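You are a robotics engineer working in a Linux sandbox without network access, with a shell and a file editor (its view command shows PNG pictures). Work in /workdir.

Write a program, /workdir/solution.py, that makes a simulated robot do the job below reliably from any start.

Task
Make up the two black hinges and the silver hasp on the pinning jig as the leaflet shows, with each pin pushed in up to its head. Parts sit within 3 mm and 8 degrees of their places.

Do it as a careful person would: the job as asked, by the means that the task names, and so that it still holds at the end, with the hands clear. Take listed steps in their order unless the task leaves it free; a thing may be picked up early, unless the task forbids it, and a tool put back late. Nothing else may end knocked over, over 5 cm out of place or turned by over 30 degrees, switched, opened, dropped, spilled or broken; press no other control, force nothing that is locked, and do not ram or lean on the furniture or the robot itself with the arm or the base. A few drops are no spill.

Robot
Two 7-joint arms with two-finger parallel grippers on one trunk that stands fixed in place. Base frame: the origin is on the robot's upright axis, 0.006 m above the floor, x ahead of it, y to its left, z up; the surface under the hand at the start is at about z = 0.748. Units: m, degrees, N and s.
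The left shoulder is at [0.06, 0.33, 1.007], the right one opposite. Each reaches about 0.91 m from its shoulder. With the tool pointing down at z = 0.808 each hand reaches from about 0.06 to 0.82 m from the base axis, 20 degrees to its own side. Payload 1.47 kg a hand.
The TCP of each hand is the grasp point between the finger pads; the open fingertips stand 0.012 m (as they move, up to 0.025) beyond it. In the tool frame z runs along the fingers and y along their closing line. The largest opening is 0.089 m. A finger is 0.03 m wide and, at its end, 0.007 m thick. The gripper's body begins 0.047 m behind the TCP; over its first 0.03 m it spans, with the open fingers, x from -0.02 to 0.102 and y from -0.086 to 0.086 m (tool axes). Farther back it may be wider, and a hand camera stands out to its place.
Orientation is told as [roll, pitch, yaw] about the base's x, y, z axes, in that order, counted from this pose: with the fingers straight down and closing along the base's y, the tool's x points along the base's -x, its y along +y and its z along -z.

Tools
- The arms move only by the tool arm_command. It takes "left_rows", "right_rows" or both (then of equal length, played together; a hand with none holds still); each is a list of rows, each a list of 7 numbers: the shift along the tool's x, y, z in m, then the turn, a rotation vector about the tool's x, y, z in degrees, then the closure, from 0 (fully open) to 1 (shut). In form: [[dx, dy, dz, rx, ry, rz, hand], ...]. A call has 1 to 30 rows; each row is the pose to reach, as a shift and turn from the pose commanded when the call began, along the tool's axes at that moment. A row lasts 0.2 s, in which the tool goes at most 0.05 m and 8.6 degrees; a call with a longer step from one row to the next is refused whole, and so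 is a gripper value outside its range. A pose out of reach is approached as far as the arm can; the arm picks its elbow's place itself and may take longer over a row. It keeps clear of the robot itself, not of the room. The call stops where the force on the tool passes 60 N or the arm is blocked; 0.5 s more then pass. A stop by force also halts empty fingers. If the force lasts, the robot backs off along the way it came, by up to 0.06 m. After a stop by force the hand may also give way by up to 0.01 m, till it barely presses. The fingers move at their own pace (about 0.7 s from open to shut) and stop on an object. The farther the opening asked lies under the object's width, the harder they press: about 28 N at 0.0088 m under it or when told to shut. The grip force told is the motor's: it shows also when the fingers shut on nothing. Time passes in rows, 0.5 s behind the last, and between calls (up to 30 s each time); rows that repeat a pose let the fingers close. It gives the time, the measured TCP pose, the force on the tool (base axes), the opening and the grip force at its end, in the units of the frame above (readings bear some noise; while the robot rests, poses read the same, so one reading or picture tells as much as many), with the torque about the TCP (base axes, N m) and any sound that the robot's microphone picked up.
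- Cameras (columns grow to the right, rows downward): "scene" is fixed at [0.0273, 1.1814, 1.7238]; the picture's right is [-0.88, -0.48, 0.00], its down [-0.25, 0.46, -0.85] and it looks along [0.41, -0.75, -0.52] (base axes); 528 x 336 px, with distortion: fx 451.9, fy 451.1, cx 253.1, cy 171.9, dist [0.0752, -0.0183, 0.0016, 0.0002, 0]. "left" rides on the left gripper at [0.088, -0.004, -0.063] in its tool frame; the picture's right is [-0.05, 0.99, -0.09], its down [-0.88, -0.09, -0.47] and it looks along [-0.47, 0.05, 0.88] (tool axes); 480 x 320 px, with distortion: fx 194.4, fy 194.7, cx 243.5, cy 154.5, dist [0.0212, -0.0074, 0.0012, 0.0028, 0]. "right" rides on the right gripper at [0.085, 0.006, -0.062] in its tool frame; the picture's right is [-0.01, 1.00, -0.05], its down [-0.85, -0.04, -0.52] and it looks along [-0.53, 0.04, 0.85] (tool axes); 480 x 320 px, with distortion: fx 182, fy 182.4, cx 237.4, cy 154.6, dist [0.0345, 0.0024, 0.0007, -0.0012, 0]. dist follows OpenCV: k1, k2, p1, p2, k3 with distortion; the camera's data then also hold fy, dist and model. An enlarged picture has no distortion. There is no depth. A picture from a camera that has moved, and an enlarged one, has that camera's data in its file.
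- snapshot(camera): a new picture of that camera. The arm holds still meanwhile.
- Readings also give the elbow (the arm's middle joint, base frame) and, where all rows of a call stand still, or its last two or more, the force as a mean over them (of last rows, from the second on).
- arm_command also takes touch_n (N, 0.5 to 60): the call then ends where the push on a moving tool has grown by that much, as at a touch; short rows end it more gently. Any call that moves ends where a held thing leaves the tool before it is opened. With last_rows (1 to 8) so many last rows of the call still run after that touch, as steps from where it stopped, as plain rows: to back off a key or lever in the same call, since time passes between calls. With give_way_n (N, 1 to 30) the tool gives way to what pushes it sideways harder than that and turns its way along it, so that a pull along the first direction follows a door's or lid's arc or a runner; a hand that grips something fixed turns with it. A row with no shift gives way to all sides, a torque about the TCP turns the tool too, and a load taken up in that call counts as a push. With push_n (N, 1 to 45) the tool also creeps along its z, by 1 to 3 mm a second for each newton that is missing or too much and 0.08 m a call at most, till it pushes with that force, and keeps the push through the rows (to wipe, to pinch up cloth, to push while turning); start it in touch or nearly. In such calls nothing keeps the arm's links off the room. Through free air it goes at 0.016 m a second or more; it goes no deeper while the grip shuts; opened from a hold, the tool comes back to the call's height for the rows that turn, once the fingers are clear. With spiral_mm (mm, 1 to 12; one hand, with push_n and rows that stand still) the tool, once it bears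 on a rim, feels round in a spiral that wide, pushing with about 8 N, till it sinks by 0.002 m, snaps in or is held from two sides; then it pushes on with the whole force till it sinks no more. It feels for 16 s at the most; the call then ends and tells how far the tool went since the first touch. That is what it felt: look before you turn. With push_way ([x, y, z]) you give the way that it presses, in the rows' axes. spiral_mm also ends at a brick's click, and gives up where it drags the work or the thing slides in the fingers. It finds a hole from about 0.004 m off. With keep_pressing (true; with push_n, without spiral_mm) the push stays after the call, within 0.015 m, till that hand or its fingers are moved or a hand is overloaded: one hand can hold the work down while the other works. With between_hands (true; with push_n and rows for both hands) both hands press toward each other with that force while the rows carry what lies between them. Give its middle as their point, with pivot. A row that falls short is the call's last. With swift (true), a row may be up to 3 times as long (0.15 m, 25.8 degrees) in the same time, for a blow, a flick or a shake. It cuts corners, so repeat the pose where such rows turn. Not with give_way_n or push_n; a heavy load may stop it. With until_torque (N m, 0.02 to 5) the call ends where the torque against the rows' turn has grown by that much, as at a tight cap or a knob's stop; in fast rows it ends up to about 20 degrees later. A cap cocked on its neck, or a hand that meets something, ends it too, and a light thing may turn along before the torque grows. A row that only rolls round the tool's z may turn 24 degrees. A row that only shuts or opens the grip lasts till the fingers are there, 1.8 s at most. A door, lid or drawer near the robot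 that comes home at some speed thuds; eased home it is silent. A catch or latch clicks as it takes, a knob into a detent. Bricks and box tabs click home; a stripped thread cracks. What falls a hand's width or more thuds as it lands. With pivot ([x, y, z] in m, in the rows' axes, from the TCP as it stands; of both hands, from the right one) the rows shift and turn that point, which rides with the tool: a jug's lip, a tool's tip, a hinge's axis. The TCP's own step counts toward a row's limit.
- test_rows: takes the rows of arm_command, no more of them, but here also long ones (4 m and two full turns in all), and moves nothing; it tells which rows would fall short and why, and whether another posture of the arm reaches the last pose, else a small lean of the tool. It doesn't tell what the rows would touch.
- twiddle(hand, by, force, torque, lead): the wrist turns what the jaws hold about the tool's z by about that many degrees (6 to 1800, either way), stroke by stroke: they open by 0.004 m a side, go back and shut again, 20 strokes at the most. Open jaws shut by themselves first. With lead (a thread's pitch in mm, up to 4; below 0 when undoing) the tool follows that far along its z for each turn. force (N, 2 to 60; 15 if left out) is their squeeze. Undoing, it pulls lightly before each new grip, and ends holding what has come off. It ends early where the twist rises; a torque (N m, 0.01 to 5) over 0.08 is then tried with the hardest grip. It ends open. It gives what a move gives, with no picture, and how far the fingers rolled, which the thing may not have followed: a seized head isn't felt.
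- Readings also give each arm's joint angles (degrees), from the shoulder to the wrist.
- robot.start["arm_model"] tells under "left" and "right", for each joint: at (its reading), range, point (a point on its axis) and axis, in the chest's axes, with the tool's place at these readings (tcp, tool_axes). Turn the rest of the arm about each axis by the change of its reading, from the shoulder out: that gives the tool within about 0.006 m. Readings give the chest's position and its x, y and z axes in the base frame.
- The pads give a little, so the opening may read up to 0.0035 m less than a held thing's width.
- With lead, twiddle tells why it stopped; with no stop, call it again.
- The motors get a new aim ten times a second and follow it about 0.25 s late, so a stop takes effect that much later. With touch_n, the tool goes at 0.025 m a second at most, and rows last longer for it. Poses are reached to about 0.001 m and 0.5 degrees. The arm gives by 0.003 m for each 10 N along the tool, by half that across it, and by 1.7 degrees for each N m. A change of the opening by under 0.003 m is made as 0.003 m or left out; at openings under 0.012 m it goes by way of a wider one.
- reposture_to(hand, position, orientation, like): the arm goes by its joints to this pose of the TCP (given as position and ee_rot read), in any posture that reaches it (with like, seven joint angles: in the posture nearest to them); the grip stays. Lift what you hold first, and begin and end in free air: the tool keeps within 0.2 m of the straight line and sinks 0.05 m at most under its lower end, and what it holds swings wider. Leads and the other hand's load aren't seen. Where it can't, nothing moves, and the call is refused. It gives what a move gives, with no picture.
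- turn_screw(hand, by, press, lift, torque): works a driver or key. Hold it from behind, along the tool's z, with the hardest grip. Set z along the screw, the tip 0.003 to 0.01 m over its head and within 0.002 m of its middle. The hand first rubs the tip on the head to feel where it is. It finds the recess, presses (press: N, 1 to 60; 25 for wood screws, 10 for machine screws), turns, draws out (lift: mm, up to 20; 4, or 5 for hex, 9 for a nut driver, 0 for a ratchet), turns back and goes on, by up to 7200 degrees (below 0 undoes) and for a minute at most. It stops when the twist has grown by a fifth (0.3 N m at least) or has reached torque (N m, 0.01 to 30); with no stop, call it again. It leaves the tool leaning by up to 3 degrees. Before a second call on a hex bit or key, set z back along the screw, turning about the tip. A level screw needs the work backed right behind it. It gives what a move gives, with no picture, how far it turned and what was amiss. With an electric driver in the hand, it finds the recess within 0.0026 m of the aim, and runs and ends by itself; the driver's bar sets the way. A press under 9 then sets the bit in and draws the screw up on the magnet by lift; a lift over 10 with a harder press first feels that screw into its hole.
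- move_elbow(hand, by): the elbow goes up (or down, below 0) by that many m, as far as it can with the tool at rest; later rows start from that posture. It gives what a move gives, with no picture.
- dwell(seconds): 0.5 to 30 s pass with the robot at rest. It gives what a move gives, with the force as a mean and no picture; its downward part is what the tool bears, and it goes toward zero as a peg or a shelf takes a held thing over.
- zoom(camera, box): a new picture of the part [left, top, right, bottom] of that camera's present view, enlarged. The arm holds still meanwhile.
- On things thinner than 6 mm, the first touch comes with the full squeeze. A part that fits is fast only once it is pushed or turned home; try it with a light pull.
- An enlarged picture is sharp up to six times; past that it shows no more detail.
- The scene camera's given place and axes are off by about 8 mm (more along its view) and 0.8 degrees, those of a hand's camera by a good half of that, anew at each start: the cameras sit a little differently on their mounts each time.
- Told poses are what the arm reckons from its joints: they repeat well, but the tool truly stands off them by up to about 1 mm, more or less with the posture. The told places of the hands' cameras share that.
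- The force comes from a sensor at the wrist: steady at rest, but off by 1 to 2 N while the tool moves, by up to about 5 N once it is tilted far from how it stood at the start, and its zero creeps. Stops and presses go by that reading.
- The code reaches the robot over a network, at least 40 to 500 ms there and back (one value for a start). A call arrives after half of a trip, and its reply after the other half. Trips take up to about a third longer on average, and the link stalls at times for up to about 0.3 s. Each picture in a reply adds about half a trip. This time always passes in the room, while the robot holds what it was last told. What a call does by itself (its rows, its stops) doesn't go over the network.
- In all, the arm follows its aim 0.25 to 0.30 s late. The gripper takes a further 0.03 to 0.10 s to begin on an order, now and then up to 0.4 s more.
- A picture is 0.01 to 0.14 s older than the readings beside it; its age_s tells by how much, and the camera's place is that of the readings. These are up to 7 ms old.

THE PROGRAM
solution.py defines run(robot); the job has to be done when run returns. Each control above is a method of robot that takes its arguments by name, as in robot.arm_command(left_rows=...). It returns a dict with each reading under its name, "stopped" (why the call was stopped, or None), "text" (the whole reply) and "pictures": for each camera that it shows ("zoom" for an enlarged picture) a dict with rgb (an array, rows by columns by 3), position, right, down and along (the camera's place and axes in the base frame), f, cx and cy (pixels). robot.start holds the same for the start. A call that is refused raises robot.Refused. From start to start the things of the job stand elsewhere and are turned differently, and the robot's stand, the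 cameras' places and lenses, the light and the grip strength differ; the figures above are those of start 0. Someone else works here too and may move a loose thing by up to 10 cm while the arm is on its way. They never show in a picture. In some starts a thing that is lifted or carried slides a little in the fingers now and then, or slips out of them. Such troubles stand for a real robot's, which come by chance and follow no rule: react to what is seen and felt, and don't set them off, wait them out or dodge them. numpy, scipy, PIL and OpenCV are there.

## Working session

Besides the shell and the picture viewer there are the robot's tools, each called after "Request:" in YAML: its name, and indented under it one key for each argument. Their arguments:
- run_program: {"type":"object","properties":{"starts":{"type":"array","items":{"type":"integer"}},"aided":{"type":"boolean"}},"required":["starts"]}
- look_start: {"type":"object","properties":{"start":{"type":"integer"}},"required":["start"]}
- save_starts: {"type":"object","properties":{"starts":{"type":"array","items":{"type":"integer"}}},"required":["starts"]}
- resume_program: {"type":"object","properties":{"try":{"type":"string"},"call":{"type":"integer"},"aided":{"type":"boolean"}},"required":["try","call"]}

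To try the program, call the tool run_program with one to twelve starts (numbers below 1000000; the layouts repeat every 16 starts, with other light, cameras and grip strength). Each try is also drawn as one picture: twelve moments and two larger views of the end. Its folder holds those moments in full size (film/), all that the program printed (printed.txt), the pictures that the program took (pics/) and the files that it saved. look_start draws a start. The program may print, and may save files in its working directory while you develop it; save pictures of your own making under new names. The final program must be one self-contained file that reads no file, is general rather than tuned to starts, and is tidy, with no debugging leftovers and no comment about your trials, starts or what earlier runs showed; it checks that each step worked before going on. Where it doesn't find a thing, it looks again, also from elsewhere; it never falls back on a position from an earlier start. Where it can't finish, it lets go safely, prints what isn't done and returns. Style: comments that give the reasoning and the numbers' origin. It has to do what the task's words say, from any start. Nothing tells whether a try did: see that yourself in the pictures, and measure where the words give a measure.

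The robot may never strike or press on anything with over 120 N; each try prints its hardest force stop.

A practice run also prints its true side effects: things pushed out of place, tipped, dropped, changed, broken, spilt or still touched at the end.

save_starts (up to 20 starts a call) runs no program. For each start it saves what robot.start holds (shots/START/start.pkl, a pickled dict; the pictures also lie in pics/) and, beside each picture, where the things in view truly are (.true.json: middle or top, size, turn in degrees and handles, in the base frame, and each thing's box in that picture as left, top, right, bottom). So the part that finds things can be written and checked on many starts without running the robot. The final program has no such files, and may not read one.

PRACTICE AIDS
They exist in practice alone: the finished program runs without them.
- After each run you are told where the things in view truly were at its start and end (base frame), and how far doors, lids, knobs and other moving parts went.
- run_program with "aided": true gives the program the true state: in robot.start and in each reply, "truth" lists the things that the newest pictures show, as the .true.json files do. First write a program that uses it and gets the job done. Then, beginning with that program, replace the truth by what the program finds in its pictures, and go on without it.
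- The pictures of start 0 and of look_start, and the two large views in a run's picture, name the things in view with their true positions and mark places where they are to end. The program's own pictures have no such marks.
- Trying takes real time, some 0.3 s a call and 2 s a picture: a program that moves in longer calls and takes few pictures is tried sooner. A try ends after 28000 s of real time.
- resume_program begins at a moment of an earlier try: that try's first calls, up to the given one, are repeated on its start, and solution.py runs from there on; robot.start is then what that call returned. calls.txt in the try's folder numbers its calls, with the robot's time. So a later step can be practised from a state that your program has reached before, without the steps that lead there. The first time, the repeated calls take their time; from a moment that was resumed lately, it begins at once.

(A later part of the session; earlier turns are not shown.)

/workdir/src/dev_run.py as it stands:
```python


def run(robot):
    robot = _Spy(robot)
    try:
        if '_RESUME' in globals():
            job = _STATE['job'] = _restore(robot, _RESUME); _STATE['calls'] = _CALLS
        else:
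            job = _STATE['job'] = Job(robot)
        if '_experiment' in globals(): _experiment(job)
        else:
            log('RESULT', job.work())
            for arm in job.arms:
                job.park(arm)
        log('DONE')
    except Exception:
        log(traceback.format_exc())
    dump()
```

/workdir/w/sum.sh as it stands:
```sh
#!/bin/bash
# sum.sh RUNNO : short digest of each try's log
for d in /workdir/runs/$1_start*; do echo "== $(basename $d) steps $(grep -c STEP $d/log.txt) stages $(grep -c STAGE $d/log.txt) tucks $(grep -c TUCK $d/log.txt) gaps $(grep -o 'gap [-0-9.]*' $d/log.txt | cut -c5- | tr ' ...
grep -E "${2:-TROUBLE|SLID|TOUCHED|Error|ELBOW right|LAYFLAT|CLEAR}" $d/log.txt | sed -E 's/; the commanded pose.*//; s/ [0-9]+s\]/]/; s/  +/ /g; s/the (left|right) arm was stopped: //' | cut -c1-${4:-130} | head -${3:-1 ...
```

Request:
run_program:
  starts: [28]
  aided: true

```text
start 28: the program ran to its end; ended at 889 s after 632 calls; force stops 0; side effects: none; picture: runs/025_start28/film.png
truly, at the start (base frame, m): outer hinge leaf middle [0.555, -0.103, 0.675], turned -139.0 degrees; inner hinge leaf middle [0.572, -0.348, 0.675], turned -123.0 degrees; long hinge pin middle [0.601, 0.176, 0.674], turned -116.0 degrees; outer hinge leaf middle [0.498, -0.152, 0.675], turned -139.0 degrees; inner hinge leaf middle [0.528, -0.417, 0.675], turned -123.0 degrees; long hinge pin middle [0.585, 0.142, 0.674], turned -116.0 degrees; outer hasp leaf middle [0.611, -0.054, 0.675], turned -139.0 degrees; slotted hasp strap middle [0.469, -0.509, 0.675], turned -123.0 degrees; long hinge pin middle [0.569, 0.109, 0.674], turned -116.0 degrees; trunk staple middle [0.417, -0.108, 0.66], turned 141.0 degrees; pin board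 middle [0.574, 0.117, 0.662], turned -116.0 degrees; outer leaf board middle [0.556, -0.102, 0.659], turned -139.0 degrees; large thumb nut middle [0.625, 0.389, 0.665], turned -118.0 degrees; inner leaf board middle [0.515, -0.437, 0.659], turned -123.0 degrees; large thumb nut middle [0.648, 0.433, 0.665], turned -118.0 degrees; leaflet middle [0.852, -0.228, 0.776], turned -99.0 degrees
truly, at the end (base frame, m): outer hinge leaf middle [0.685, -0.111, 0.682], turned -95.0 degrees; inner hinge leaf middle [0.693, -0.044, 0.682], turned -99.0 degrees; long hinge pin middle [0.69, -0.028, 0.682], turned -95.0 degrees; outer hinge leaf middle [0.697, -0.013, 0.682], turned -95.0 degrees; inner hinge leaf middle [0.681, -0.143, 0.682], turned -100.0 degrees; long hinge pin middle [0.665, -0.225, 0.682], turned -96.0 degrees; outer hasp leaf middle [0.672, -0.21, 0.682], turned -96.0 degrees; slotted hasp strap middle [0.665, -0.264, 0.682], turned -98.0 degrees; long hinge pin middle [0.677, -0.126, 0.682], turned -96.0 degrees; trunk staple middle [0.662, -0.286, 0.685], turned 82.0 degrees; inner leaf board middle [0.515, -0.437, 0.659], turned -123.0 degrees; large thumb nut middle [0.625, 0.389, 0.665], turned -118.0 degrees; pin board middle [0.574, 0.117, 0.662], turned -116.0 degrees; large thumb nut middle [0.648, 0.433, 0.665], turned -118.0 degrees; back stop middle [0.709, 0.426, 0.673], turned -118.0 degrees; guide plate middle [0.762, 0.398, 0.673], turned 62.0 degrees
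```

```bash
cd /workdir; w/sum.sh 025
```

```text
== 025_start28 steps 11 stages 1 tucks 3 gaps 34.13 -0.94 36.69 -1.02 31.68 -0.76  [630 884s] RESULT None
[136] SLID? inner hinge leaf [691.5 -43.9 692. ] yaw -97.0 tilt 0.1 sup 0.73 | err [-0.5 0.1 -0. ] yaw -97.0 tilt 1 inner hinge le
[146] CLEAR outer hasp leaf [611.1 -53.7 674. ] yaw -139.4 tilt 0.0 sup 0.89 | err [ 0.1 0.3 -1. ] yaw -139.0 tilt 0
[291] TROUBLE the outer hinge leaf has turned too far in the fingers
[296] SLID outer hinge leaf [-0.01 -1.02 -7.04] tilt 0 dyaw 0 h 11 open 20.1
[349] SLID? inner hinge leaf [ 680.4 -142.2 691.9] yaw -96.4 tilt 0.1 sup 0.75 | err [-0.6 -0.2 -0.1] yaw -97.0 tilt 2 inner hinge
[417] SLID pin [ 0.86 -7.4 -6.54] tilt 98 dyaw 0 h 36 open 0.0
```

```bash
cd /workdir && ls . src w runs && wc -l src/*.py && cat build.sh resume.sh w/sum.sh
```

```text
.:
__pycache__
build.sh
pics
resume.sh
runs
shots
solution.py
src
start0
w

runs:
002_start0
003_start0
003_start1
003_start2
003_start3
003_start4
003_start5
003_start6
003_start7
004_start0
005_start1
006_start16
007_start17
007_start18
007_start19
007_start20
007_start21
007_start22
007_start23
007_start24
007_start25
007_start26
007_start27
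007_start28
008_start29
008_start30
008_start31
009_start31
010_start22
011_start22
012_start16
012_start19
012_start26
012_start31
013_start31
014_start16
014_start17
014_start18
014_start19
014_start20
014_start21
014_start23
014_start24
014_start26
014_start31
015_start31
016_start31
017_start31
018_start31
019_start31
020_start31
021_start31
022_start28
023_start28
024_start28
025_start28

src:
base0.py
base1.py
collect.py
dbg.py
dev_run.py
meas.py
meas2.py
meas_lib.py
mont.py
old_p6_v1.txt
p1_geo.py
p2_shapes.py
p3_vision.py
p4_find.py
p5_arm.py
p6_job.py
p6_old.py
show.py
t1.py
t2.py
x1.py

w:
a.png
all.txt
all_left.png
all_right.png
all_scene.png
b1.png
b2.png
cat.py
fmounts.pkl
heights.pkl
jigs.pkl
layouts.pkl
lib.py
log.txt
meas.pkl
mounts.pkl
o1.txt
o2.txt
ortho.py
sight17.pkl
sight18.pkl
sum.sh
t1.py
t10.py
t11.py
t12.py
t13.py
t14.py
t15.py
t2.py
t20.py
t21.py
t22.py
t23.py
t24.py
t25.py
t3.py
t4.py
t5.py
t6.py
t7.py
t8.py
t9.py
v.py
    23 src/base0.py
    66 src/base1.py
    40 src/collect.py
    74 src/dbg.py
    18 src/dev_run.py
    40 src/meas.py
    29 src/meas2.py
    84 src/meas_lib.py
    11 src/mont.py
    68 src/p1_geo.py
   285 src/p2_shapes.py
   255 src/p3_vision.py
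   215 src/p4_find.py
   218 src/p5_arm.py
   766 src/p6_job.py
   522 src/p6_old.py
    15 src/show.py
    11 src/t1.py
     5 src/t2.py
    26 src/x1.py
  2771 total
#!/bin/bash
# dev build: library + hooks + job (+ extras) -> solution.py
cd /workdir/src
cat p1_geo.py p2_shapes.py p3_vision.py p4_find.py p5_arm.py dbg.py p6_job.py "$@" > ../solution.py
python -m py_compile ../solution.py
#!/bin/bash
# resume.sh RUN CALL [extra.py] : dev build that goes on from the job's saved state
cd /workdir
python - <<P
import pickle
S=pickle.load(open('runs/$1/states.pkl','rb')); print(sorted(S))
open('src/_resume.py','w').write('\n_RESUME=%r\n_CALLS=$2\n'%S[$2])
P
./build.sh _resume.py $3 dev_run.py
#!/bin/bash
# sum.sh RUNNO : short digest of each try's log
for d in /workdir/runs/$1_start*; do echo "== $(basename $d) steps $(grep -c STEP $d/log.txt) stages $(grep -c STAGE $d/log.txt) tucks $(grep -c TUCK $d/log.txt) gaps $(grep -o 'gap [-0-9.]*' $d/log.txt | cut -c5- | tr '\n' ' ') $(grep RESULT $d/log.txt)"
grep -E "${2:-TROUBLE|SLID|TOUCHED|Error|ELBOW right|LAYFLAT|CLEAR}" $d/log.txt | sed -E 's/; the commanded pose.*//; s/ [0-9]+s\]/]/; s/  +/ /g; s/the (left|right) arm was stopped: //' | cut -c1-${4:-130} | head -${3:-12}; done
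```

```bash
cd /workdir && cat src/p6_job.py | head -520
```

```text
# ---------------------------------------------------------------------------------------------
# The job.
# ---------------------------------------------------------------------------------------------

# The leaflet's steps, each with the place of the part's origin on the jig.
STEPS = [(STAPLE, (PITCH + SLOT_X, 0.0, -POCKET_DEPTH))]
for _x, _leaves in ((-PITCH, (OUTER, INNER)), (0.0, (OUTER, INNER)), (PITCH, (HASP, STRAP))):
    STEPS += [(leaf, (_x, 0.0, 0.0)) for leaf in _leaves] + [(PIN, (_x, -LEAF_HALF, KNUCKLE))]

# The jig lies too far out for an upright hand, so the fingers lean the way the pins go in and
# close along the jig. Given are the width held and where the pads' lowest corners go. A leaf is
# pinched by a knuckle. That is squeezed out unless the pads reach 2 mm below its axis, and there
# is little more room, so one fingertip is set right down on the plate: lightly on an outer leaf,
# which would tip on its rest. The staple is held by its loop, and a pin by its head, with pad
# to spare behind and below it for when the push makes it slide.
GRIPS = {OUTER: (2 * KNUCKLE, (0.0, -20.0, 2.1)), HASP: (2 * KNUCKLE, (0.0, -20.0, 2.1)),
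         INNER: (2 * KNUCKLE, (0.0, -1.5, 1.6)), STRAP: (2 * KNUCKLE, (0.0, -1.5, 1.6)),
         STAPLE: (2 * LOOP_HALF, (0.0, -2.0, 6.5)), PIN: (2 * HEAD_RADIUS, (0.0, -13.5, -4.8))}
LEANS = (25.0, 30.0, 35.0, 40.0)   # with less, the camera nears the leaflet behind the jig
CLEARANCE = 5.0                    # between each open finger and the part
MOST_TROUBLES = 8                  # in a row, before the job is given up
# The front of the gripper's body, from the robot's description, less the opened fingers' links.
PALM = Block([-20.0, 102.0], [-55.0, 55.0], [-47.0]).hull
# A pin on the table lies on the rim of its head and on its shank's end.
PIN_LYING = turn(-np.degrees((HEAD_RADIUS - 2.45) / 47.4) * X)


def grip_on(body, lean, reverse=False):
    """The tool's pose in the frame of the body that it holds."""
    width, corner = GRIPS[body.shape]
    lowest = np.array([-PAD_HALF, 0.0, fingertip_reach(width * body.size)])
    grip = hand_pose(90.0, lean, body.size * np.array(corner)) @ shift(-lowest)
    centre = -0.45 * HEAD_LENGTH * body.size * Y * (body.shape is PIN)
    return turn(180 * Z, centre) @ grip if reverse else grip


def find_slid(body, pictures):
    """A held part that has slid: between flat pads it can shift, swing about their closing line
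    and, if it is a leaf, droop about its knuckle."""
    across, closing, along = pictures[0].tool[:3, :3].T
    pivot = body.at(np.add(GRIPS[body.shape][1], [0.0, 3.0, 3.5]))
    droops = (0.0,) if body.shape in (PIN, STAPLE) else (0.0, 11.0, 22.0)
    shifts = combined([np.eye(4)], np.outer(spread(7.0, 0.8), across),
                      np.outer(spread(7.0, 1.2), along))
    found, fingers = [], [pictures[0].fingers]
    for droop, swung in itertools.product(droops, spread(32.0, 8.0)):
        change = (turn(swung * closing, pivot)
                  @ turn(droop * np.sign(body.shape.middle[0]) * body.pose[:3, 1], pivot))
        found.append(fit(best_of(body.moved(change), pictures[0], shifts, 1.5), pictures, fingers,
                         tilt=6.0, reach=10.0))
    return fit(max(found, key=lambda body: body.support), pictures, fingers, tilt=6.0)


def among(body, others):
    return any(norm(body.middle - other.middle) < 12 for other in others)


def ways_round(body):
    """The staple is the same both ways round."""
    halves = (0, 180) if body.shape is STAPLE else (0,)
    return [Body(body.shape, body.pose @ turn(half * Z), body.size, body.support)
            for half in halves]


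class Job:
    def __init__(self, robot):
        self.robot, self.arms = robot, [Arm(robot, "left"), Arm(robot, "right")]
        self.high = np.mean([arm.place[2] for arm in self.arms])
        self.jig, self.goals, self.done = None, [], []   # goals: the parts in their places
        self.loose, self.spots = [], []                  # parts seen lying; bare table
        self.lost = []                                   # parts as they were when last known
        self.span = dict.fromkeys(self.arms, 0.0)        # how far the work reaches to each side
        self.troubles, self.dice = 0, np.random.default_rng(0)

    @property
    def size(self):
        return self.jig.size

    @property
    def table(self):
        return self.jig.pose[2, 3] - JIG_HEIGHT * self.size

    @property
    def ahead(self):
        """The way the pins go in, which is also the way the table's sides run."""
        return self.jig.pose[:3, 1]

    def other(self, arm):
        return self.arms[arm is self.arms[0]]

    @property
    def to_do(self):
        return [goal for goal in self.goals if goal not in self.done]

    def leaves_of(self, goal):
        """The two leaves of the joint that the goal belongs to."""
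        return [leaf for leaf in self.goals if leaf.shape not in (PIN, STAPLE)
                and abs(leaf.local(goal.pose[:3, 3])[0]) < 1]

    # --- Getting about ---

    def outward(self, arm, points):
        return arm.side * np.asarray(points) @ np.cross(Z, self.ahead)

    def ease(self, arm, pose, rise=80.0):
        """How well the arm can work at this pose and up to rise above it; below 0 it can't.

        A wall may stand beside the work, so wrist and elbow stay within the span of the parts
        and the shoulders; the elbow goes out by about three quarters of the wrist's lean. Hand
        and wrist also stay 160 mm, two of their widths, short of where the other hand rests,
        and the palm stays above the rests.
        """
        place = pose[:3, 3]
        hand, wrist, shoulder = self.outward(
            arm, [place, place - WRIST_BACK * pose[:3, 2], arm.shoulder])
        elbow = shoulder + 0.3 * (hand - shoulder) + 0.75 * (wrist - hand)
        room = min(max(self.span[arm], shoulder) + 25 - max(wrist, elbow),
                   min(hand, wrist) - self.outward(arm, self.other(arm).shoulder) - 160)
        slack = min(arm.slack(shift(height * Z) @ pose) for height in (0.0, rise))
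        least = min(slack, room, apply(pose, PALM)[:, 2].min() - self.table - 27.0)
        if least < 0:
            return least
        lean = lean_and_heading(pose)[0]
        awkward = abs(lean @ unit((place - arm.shoulder) * [1, 1, 0])) + abs(norm(lean) - 27.0)
        # After repeated trouble the ranking is shaken, so that other grips and views get a turn.
        luck = self.dice.uniform(0.4, 1.0) if self.troubles > 1 else 1.0
        return luck * min(slack, 40.0) / (1 + awkward / 20)

    def glide(self, arm, goal, opening=None):
        """A long move in free air. The arm picks its elbow's place itself and lets it wander, so
        the way is gone in stretches, and the elbow is put back on top if it leaves the span."""
        pace = 25.0 if arm.load else ROW_MM
        limit = max(self.span[arm], self.outward(arm, arm.shoulder))
        for _ in range(12):
            room = limit - self.outward(arm, arm.elbow)
            if room < -8 and abs(arm.joints[2]) > 10:
                log('   TUCK', arm.name, arm.joints, room)
                arm.reposture(arm.aim)
                log('     ->', arm.joints, limit - self.outward(arm, arm.elbow))
            poses, rows = arm.path([goal], pace), int(max(3, (room + 25) / 6))   # 6 mm to a row
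            if len(poses) <= rows:
                break
            arm.go(poses[rows - 1], opening=opening, pace=pace)
        arm.go(goal, opening=opening, pace=pace)

    def travel(self, arm, goal, opening=None):
        """Goes up, across and down, high enough to carry a part over the staple on the jig."""
        self.park(self.other(arm))
        if norm((goal - arm.aim)[:2, 3]) > 15 or norm(turn_between(arm.aim, goal)) > 15:
            cruise = self.table + (JIG_HEIGHT + LOOP_TOP) * self.size + 45
            if arm.aim[2, 3] < cruise:
                arm.back_off((cruise - arm.aim[2, 3]) * Z, 25.0)
            self.glide(arm, shift(max(cruise - goal[2, 3], 0) * Z) @ goal, opening)
        if norm(goal - arm.aim) > 0.01 or opening not in (None, arm.asked):
            arm.go(goal, opening=opening, pace=15.0)
        log('   at', arm.name, arm.place, arm.joints, arm.elbow)

    def park(self, arm):
        """Takes the hand out of the other's way, to a pose with the elbow on top."""
        place = (arm.shoulder + 520 * self.ahead) * [1, 1, 0] + (self.table + 250) * Z
        if norm(arm.place - place) > 20:
            rise = place[2] - 70 - arm.place[2]
            if rise > 0:   # an outstretched arm can only rise if it comes in as well
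                inward = unit((arm.shoulder - arm.place) * [1, 1, 0])
                arm.back_off(rise * (Z + 0.5 * inward * (arm.slack(arm.pose) < 60)), ROW_MM)
            arm.reposture(hand_pose(bearing(self.ahead), 20.0, place))

    # --- Looking ---

    def calibrate(self, arm):
        for x, y in ((560, 230), (500, 200), (620, 170)):
            arm.go(hand_pose(0.0, 20.0, (x, y * arm.side, self.high - 60)))
            pictures = []
            for opening in (FULL_OPENING, 55.0, 20.0):
                arm.set_opening(opening)
                tip, half = fingertip_reach(opening), opening / 2 + 16
                box = Block([-24, 26], [-half, half], [tip - 28, tip + 10])
                pictures.append(arm.photograph(apply(arm.pose, box.hull)))
            mount = true_mount(pictures, arm.mount)
            if mount is not None:
                arm.mount = mount
                return
        raise Trouble(f"the {arm.name} camera doesn't show its fingers")

    def survey(self, aside=(0.0, 0.0)):
        """Overlapping pictures of the table. Each is the part of the camera's view that lies
        beyond the fingers; the outer ones look farther out than the hand goes."""
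        pictures = []
        for arm in self.arms:
            for x, y, inner, top in ((665, 100, 80, 75), (650, 275, 45, 75),
                                     (500, 100, 80, 62), (500, 295, 45, 62)):
                place = (x + aside[0], (y + aside[1]) * arm.side, self.high)
                arm.go(hand_pose(0.0, 20.0, place), opening=14.0)
                box = np.array([[inner, -top, 100], [inner - 160, 105 - top, 100]])
                pictures.append(arm.photograph(apply(arm.pose @ arm.mount, box * [arm.side, 1, 1])))
        return pictures

    def see_jig(self, picture, others=(), reach=3.0, tilt=0.4):
        """The jig with all that has been put on it, as this picture has it."""
        pieces = [Shifted(piece, self.jig.local(part.pose[:3, 3]), part.shape.colour == "black")
                  for part in self.done for piece in part.shape.pieces
                  if piece is not PIN.pieces[1]]   # the shank is inside the knuckles
        jig = Body(Shape("jig", "wood", JIG.pieces + pieces), self.jig.pose, self.size)
        jig = search_level(jig, picture, reach, 0.0, others=others)
        jig = fit(jig, [picture], others, height=2.0, tilt=tilt, yaw=0.3, reach=7.0)
        log('   jig', self.jig.local(jig.pose[:3, 3]), turn_between(self.jig.pose, jig.pose), 'sup %.2f' % jig.support)
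        if jig.support < 0.35:
            raise Trouble("the picture doesn't show the jig as it should be")
        return jig

    def register(self, picture, others=(), reach=3.0):
        """Moves the picture's camera so that it sees the jig in its known place. What is measured
        in it afterwards is measured against the jig, free of the arm's and the camera's errors."""
        change = self.jig.pose @ inverse(self.see_jig(picture, others, reach).pose)
        picture.locate(change @ picture.tool, inverse(picture.tool) @ picture.camera)
        return picture

    def measure_jig(self):
        """Both hands touch the jig's top and look at it from there. The touch tells how far the
        camera is from the top, and so the picture tells the kit's size."""
        seen = []
        for arm in self.arms:
            lowest = np.array([-PAD_HALF, 0.0, fingertip_reach(14.0)])
            spots = [self.jig.pose @ hand_pose(90.0, lean, self.size * np.array([x, -17.0, 0.0]))
                     @ shift(-lowest) for x in (-PITCH, 0.0, PITCH) for lean in LEANS]
            spot = max(spots, key=lambda pose: self.ease(arm, pose))
            if self.ease(arm, spot) < 0:
                continue
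            self.travel(arm, shift(14 * Z) @ spot, opening=14.0)
            if not arm.feel(-26 * Z):
                raise Trouble("the jig's top isn't where the pictures put it")
            top = min(apply(arm.pose, lowest + side * 14 * Y)[2] for side in (-1, 1))
            arm.back_off(10 * Z)
            picture = arm.photograph(around(apply(spot, lowest) + 22 * self.ahead, 48))
            jig = self.see_jig(picture, reach=6.0, tilt=0.0)
            scale = (picture.eye[2] - top) / (picture.eye[2] - jig.pose[2, 3])
            seen.append(Body(JIG, shift((scale - 1) * (jig.pose[:3, 3] - picture.eye)) @ jig.pose,
                             scale * jig.size))
            log('size', seen[-1].size, seen[-1].pose[:3, 3], bearing(jig.pose[:3, 0]))
        if not seen:
            raise Trouble("the jig is out of reach")
        heading = bearing(sum(jig.pose[:3, 0] for jig in seen))
        self.jig = Body(JIG, shift(np.mean([jig.pose[:3, 3] for jig in seen], axis=0))
                        @ turn(heading * Z), np.mean([jig.size for jig in seen]))

    def note(self, found):
        """Takes the sightings in place of older ones of the same things."""
        found = [body for body in found if not among(body, self.done)]
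        self.loose = found + [body for body in self.loose
                              if not any(body.overlaps(other) for other in found)]
        self.loose.sort(key=lambda body: -body.support)
        for b in found: log('  part', _b(b))
        sure = np.vstack([body.corners for body in [self.jig, *self.loose]
                          if body is self.jig or body.support > 0.75])
        for arm in self.arms:
            self.span[arm] = max(self.span[arm], self.outward(arm, sure).max())

    def prepare(self):
        """Finds the jig and the parts. After trouble it looks from other places."""
        for arm in self.arms:
            if arm.place[2] < self.high - 120:
                arm.back_off(60 * Z - 30 * X, ROW_MM)
            arm.reposture(hand_pose(0.0, 20.0, (600.0, 230.0 * arm.side, self.high)))
        for arm in self.arms:
            self.calibrate(arm)
        pictures = self.survey(bool(self.troubles) * self.dice.uniform(-35.0, 15.0, 2))
        self.jig = find_jig(pictures, table_height(pictures))
        if self.jig is None:
            raise Trouble("the pictures don't show the jig")
        log('jig', self.jig.pose[:3, 3], self.jig.size, self.jig.support)
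        self.measure_jig()
        self.note(find_parts(pictures, self.size, self.table))
        self.spots = [spot for spot in bare_spots(pictures, self.table, 65.0)
                      if not any(body.covers(spot, 85.0) for body in self.loose
                                 if body.shape is not STAPLE)]
        self.goals = [Body(shape, self.jig.pose @ shift(self.size * np.array(place)), self.size)
                      for shape, place in STEPS]

    def view(self, point, distance, arms=None):
        """(ease, arm, pose) for looking down on the point."""
        views = [(arm, arm.viewpoint(point, bearing(point - arm.shoulder), lean, distance))
                 for arm in arms or self.arms for lean in (15.0, 22.0, 30.0, 40.0)]
        return max(((self.ease(*view, rise=0.0), *view) for view in views), key=lambda v: v[0])

    def look_around(self, point, shape):
        """The nearest part of this shape that isn't known yet; None if there is none. The two
        pictures reach farther than the 10 cm by which someone may have moved it."""
        ease, arm, pose = self.view(point, 260.0)
        if ease < 0:
            return None
        beside = max((pose @ shift(aside * Y) for aside in (-70.0, 70.0)),
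                     key=lambda other: self.ease(arm, other, rise=0.0))
        pictures = []
        for view in (pose, beside):
            self.travel(arm, view, opening=14.0)
            pictures.append(arm.photograph(around(point, 125.0)))
        for postures in ([np.eye(4)], fallen_postures(shape)):
            found = find_loose(pictures, shape, self.size, self.table, postures)
            log('  found', *[_b(b) for b in found])
            new = [body for body in found if not among(body, self.loose + self.done)
                   and (body.support > 0.8 or len(postures) > 1)]
            self.note(new)
            new = [body for body in new if body.shape is shape]
            if new:
                return min(new, key=lambda body: norm(body.middle - point) - 300 * body.support)
        return None

    def forget(self, body):
        """Strikes the part from those known to lie about; it will be sought from there."""
        self.loose = [other for other in self.loose if norm(other.middle - body.middle) > 1]
        self.lost.append(body)

    def locate(self, goal):
        """A part for the goal, freshly seen. One that has gone astray is sought first. Then comes
        one that lies in a pin's way, or else the handiest. Last, the whole table is searched."""
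        shape = goal.shape
        needed = sum(other.shape is shape for other in self.to_do)
        near = goal.middle
        for _ in range(6):
            noted = [body for body in self.loose if body.shape is shape][:needed]
            astray = [body for body in self.lost if body.shape is shape]
            if not astray and not noted:
                break
            body = astray[-1] if astray else max(noted, key=lambda body: (
                any(self.in_way(body, pin) for pin in self.to_do), self.best_grip(body, goal)[0]))
            self.forget(body)
            found, near = self.look_around(body.middle, shape), body.middle
            self.lost = [other for other in self.lost if other is not body]
            if found:
                return found
        points = level_grid(self.table + 15, 160.0, (380.0, 780.0), (-560.0, 561.0)).reshape(-1, 3)
        for point in sorted(points, key=lambda point: norm(point - near)):
            found = self.look_around(point, shape)
            if found:
                return found
        raise Trouble(f"no {shape.name} is to be seen")

    def look_at(self, arm, body, reach, yaw):
        picture = arm.photograph(around(body.corners, reach + 6))
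        body = fit(search_level(body, picture, reach, yaw, reach / 2), [picture])
        body = unrolled(refit(body, [picture]))
        log('  look', _b(body))
        if body.support < 0.6:
            raise Trouble(f"the {body.shape.name} isn't where it was")
        return body

    # --- Planning ---

    def in_way(self, body, goal):
        """Whether the body stands in the lane that the fingers take to push this pin in."""
        x, y, z = (self.size * goal.local(body.corners)).T
        back = (PIN_LENGTH + HEAD_LENGTH) * self.size + 20
        high = (z > -11.0) & (-back < y) & (y < 0)
        return bool(goal.shape is PIN and high.any()
                    and x[high].min() < PAD_HALF + 3 and x[high].max() > -PAD_HALF - 3)

    def free_spots(self):
        spots = [spot for spot in self.spots
                 if not any(body.covers(spot, 65.0) for body in self.loose)]
        return spots[::1 + len(spots) // 20]

    def best_grip(self, body, goal):
        """(ease, arm, the body as it is taken, grip) for carrying it straight to its place."""
        options = [(arm, turned, grip_on(body, lean))
                   for arm in self.arms for lean in LEANS for turned in ways_round(body)]
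        return max(((min(self.ease(arm, b.pose @ grip) for b in (turned, goal)), arm, turned, grip)
                    for arm, turned, grip in options), key=lambda option: option[0])

    def best_spot(self, arm, grip, goal):
        """(ease, the part lying there) for putting it down where a hand can take it on from."""
        shape, best = goal.shape, (-np.inf, None)
        lying = shift(self.size * HEAD_RADIUS * Z) @ PIN_LYING if shape is PIN else np.eye(4)
        lying = shift(-self.size * shape.middle * [1, 1, 0]) @ lying
        bodies = [Body(shape, shift(spot) @ turn(yaw * Z) @ lying, self.size, 1.0)
                  for spot in self.free_spots() for yaw in range(0, 360, 15)]
        for ease, body in sorted(((self.ease(arm, body.pose @ grip), body) for body in bodies),
                                 key=lambda option: -option[0]):
            if ease > max(best[0], 0.0) or best[1] is None:
                best = max(best, (min(ease, self.best_grip(body, goal)[0]), body),
                           key=lambda option: option[0])
        return best

    # --- Handling ---

    def pick(self, arm, body, grip, width=None):
        """Takes the part up, after two looks from ever closer."""
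        width = (width or GRIPS[body.shape][0]) * self.size
        self.forget(body)
        self.travel(arm, shift(55 * Z) @ body.pose @ grip, opening=width + 2 * CLEARANCE)
        body = self.look_at(arm, body, 12.0, 8.0)
        pose = body.pose @ grip
        up = unit(Z - pose[2, 1] * pose[:3, 1])   # the hand comes down in the plane of its pads
        tips = apply(pose, [[x, 0.0, fingertip_reach(width)] for x in (-PAD_HALF, PAD_HALF)])
        hover = (body.corners @ up).max() - (tips @ up).min() + 4
        arm.go(shift(hover * up) @ pose)
        body = self.look_at(arm, body, 2.0, 0.0)
        arm.settle(shift(hover * up) @ body.pose @ grip)
        blocked = arm.feel(-(hover - 2.5) * up, pace=2.0)
        log('   TOUCHED' * blocked)
        if (arm.pose - body.pose @ grip)[2, 3] > 5.0:
            raise Trouble(f"something is in the fingers' way at the {body.shape.name}")
        arm.rest_at(body.pose @ grip)
        log('   grip miss', arm.place - (body.pose @ grip)[:3, 3], arm.force)
        arm.set_opening(0.0)
        log('   gripped', arm.opening, width, arm.force, _STATE['reply'][arm.name + '_grip_force'])
        arm.load, arm.width = body.moved(inverse(arm.pose)), width
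        if not width - 2.0 < arm.opening < width + 1.5:
            self.let_go(arm)
            raise Trouble(f"the fingers missed the {body.shape.name}")
        self.lost.pop()
        arm.back_off(20 * Z)

    def let_go(self, arm):
        arm.set_opening(max(arm.width, arm.opening) + 2 * CLEARANCE)
        arm.load = None
        arm.back_off(30 * Z)

    def put_down(self, arm, pose):
        """Lowers the hand to the pose, till it touches, and tells where it left the part."""
        self.travel(arm, shift(25 * Z) @ pose)
        if not arm.feel(-19 * Z, pace=3.0):
            arm.feel(-12 * Z)
        lying = arm.load.moved(arm.pose)
        lying = lying.moved(shift((self.table - lying.corners[:, 2].min()) * Z))
        log('   put down', arm.place - pose[:3, 3], arm.force)
        self.loose.insert(0, lying)
        self.let_go(arm)
        return lying

    def stage(self, body, goal):
        """Lays the part on the table, turned so that one grip serves from there to the jig."""
        options = [(arm, grip_on(body, lean, reverse)) for arm in self.arms
                   for lean in (-15.0, 10.0, 25.0, 40.0) for reverse in (False, True)]
        best = (0.0, None)
        for ease, arm, grip in sorted(((self.ease(arm, body.pose @ grip), arm, grip)
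                                       for arm, grip in options), key=lambda option: -option[0]):
            if ease > best[0]:
                onward, lying = self.best_spot(arm, grip, goal)
                best = max(best, (min(ease, onward), arm, grip, lying), key=lambda plan: plan[0])
        if best[1] is None:
            raise Trouble(f"the {body.shape.name} is out of reach")
        _, arm, grip, lying = best
        log('  STAGE', best[0], arm.name, lean_and_heading(body.pose @ grip), lying.middle, bearing(lying.pose[:3, 0]))
        self.pick(arm, body, grip)
        return self.put_down(arm, lying.pose @ grip)

    def lay_flat(self, body):
        """A leaf that leans on its knuckle leaves no room for the pinch, and a part on another
        face can't be placed. It is taken across its plate, turned upright about the closing line
        as far as the hand can lean, and let down on the table, where it tips the rest of the way.
        """
        low, high = body.shape.pieces[0].hull.min(0), body.shape.pieces[0].hull.max(0)
        across = int(body.shape is not STAPLE or abs(body.pose[2, 1]) < abs(body.pose[2, 0]))
        along = np.eye(3)[1 - across] * min(12.0, 0.3 * (high - low)[1 - across])
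        point = max(body.at((low + high) / 2 + [along, -along]), key=lambda p: p[2])
        depth = np.clip(point[2] - body.corners[:, 2].min() - 1.0, 3.0, 7.0)
        width, plans = (high - low)[across], []
        for arm, side, lean in itertools.product(self.arms, (-1, 1), (-22.0, 5.0, 25.0)):
            closing = side * body.pose[:3, across]
            heading = bearing(closing) + 90
            lowest = [-PAD_HALF * np.clip(lean / 25, -0.8, 0.8), 0, fingertip_reach(width * self.size)]
            pose = (shift(point) @ turn(swing(closing * [1, 1, 0], closing))
                    @ hand_pose(heading, lean, -depth * Z) @ shift(np.negative(lowest)))
            turning = np.clip(swing(body.pose[:3, 2], Z) @ closing, -15.0 - lean, 66.0 - lean)
            ease = self.ease(arm, pose)
            for spot, aside in itertools.product(self.free_spots() * int(ease > 0), (-75, 0, 75)):
                end = hand_pose(bearing(spot - arm.shoulder) + aside, lean + turning)
                left = body.moved(end @ inverse(pose))
                floor = min(left.corners[:, 2].min(), apply(end, finger_shape(50).hull)[:, 2].min())
                end = shift(spot - [*left.middle[:2], floor]) @ end
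                if self.ease(arm, end) > 0:
                    # One that won't tip upright yet is left crosswise, open to a grip from both sides.
                    score = min(ease, self.ease(arm, end)) + abs(aside) * (left.tilt > 85)
                    plans.append((score - 2 * max(left.tilt, 35.0), arm, pose, end))
        if not plans:
            raise Trouble(f"the fallen {body.shape.name} is out of reach")
        _, arm, pose, end = max(plans, key=lambda plan: plan[0])
        log('  LAYFLAT', arm.name, lean_and_heading(pose), lean_and_heading(end), body.moved(end @ inverse(pose)).tilt)
        self.pick(arm, body, inverse(body.pose) @ pose, width)
        self.forget(self.put_down(arm, end))

    def fetch(self, goal):
        """Takes up a part for the goal with a grip that serves at the jig. Tells the arm."""
        for _ in range(4):
            body = self.locate(goal)
            rise = np.sign(body.shape.middle[0]) * body.pose[2, 0]   # of a plate, from its knuckle
            if body.tilt < 55 and (body.shape in (PIN, STAPLE) or rise < 0.15):
                break
            self.lay_flat(body)
        else:
            raise Trouble(f"the {goal.shape.name} won't lie flat")
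        if self.best_grip(body, goal)[0] < 2 + 2 * self.troubles:
            body = self.stage(body, goal)
        ease, arm, body, grip = self.best_grip(body, goal)
        log('  carry', ease, arm.name, lean_and_heading(body.pose @ grip))
        self.pick(arm, body, grip)
        return arm

    # --- At the jig ---

    def watch(self, arm, goal):
        """Brings the other hand to where it sees a pin from the side, since the working hand's
        camera looks down on it and can't tell its height well. Tells whether it got there."""
        watcher = self.other(arm)
        aside = watcher.side * np.cross(Z, self.ahead)
        views = [shift(goal.pose[:3, 3] + far * aside - back * self.ahead + 130 * Z)
                 @ turn(-roll * watcher.side * self.ahead) @ hand_pose(bearing(self.ahead), 20.0)
                 for far in (240.0, 280.0, 330.0) for back in (70.0, 110.0) for roll in (15.0, 25.0)]
        view = max(views, key=lambda pose: self.ease(watcher, pose, rise=0.0))
        if self.ease(watcher, view, rise=0.0) < 0:
            return False
        if norm(watcher.aim - view) > 0.01:
            watcher.go(view)
        return True

    def jig_pictures(self, arm, region, hiding, watched):
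        """Pictures of the region by this hand, and by the other if it watches, set on the jig."""
        pictures = [self.register(arm.photograph(around(region, 16)), hiding)]
        if watched:
            side = self.other(arm).photograph(around(region, 22))
```

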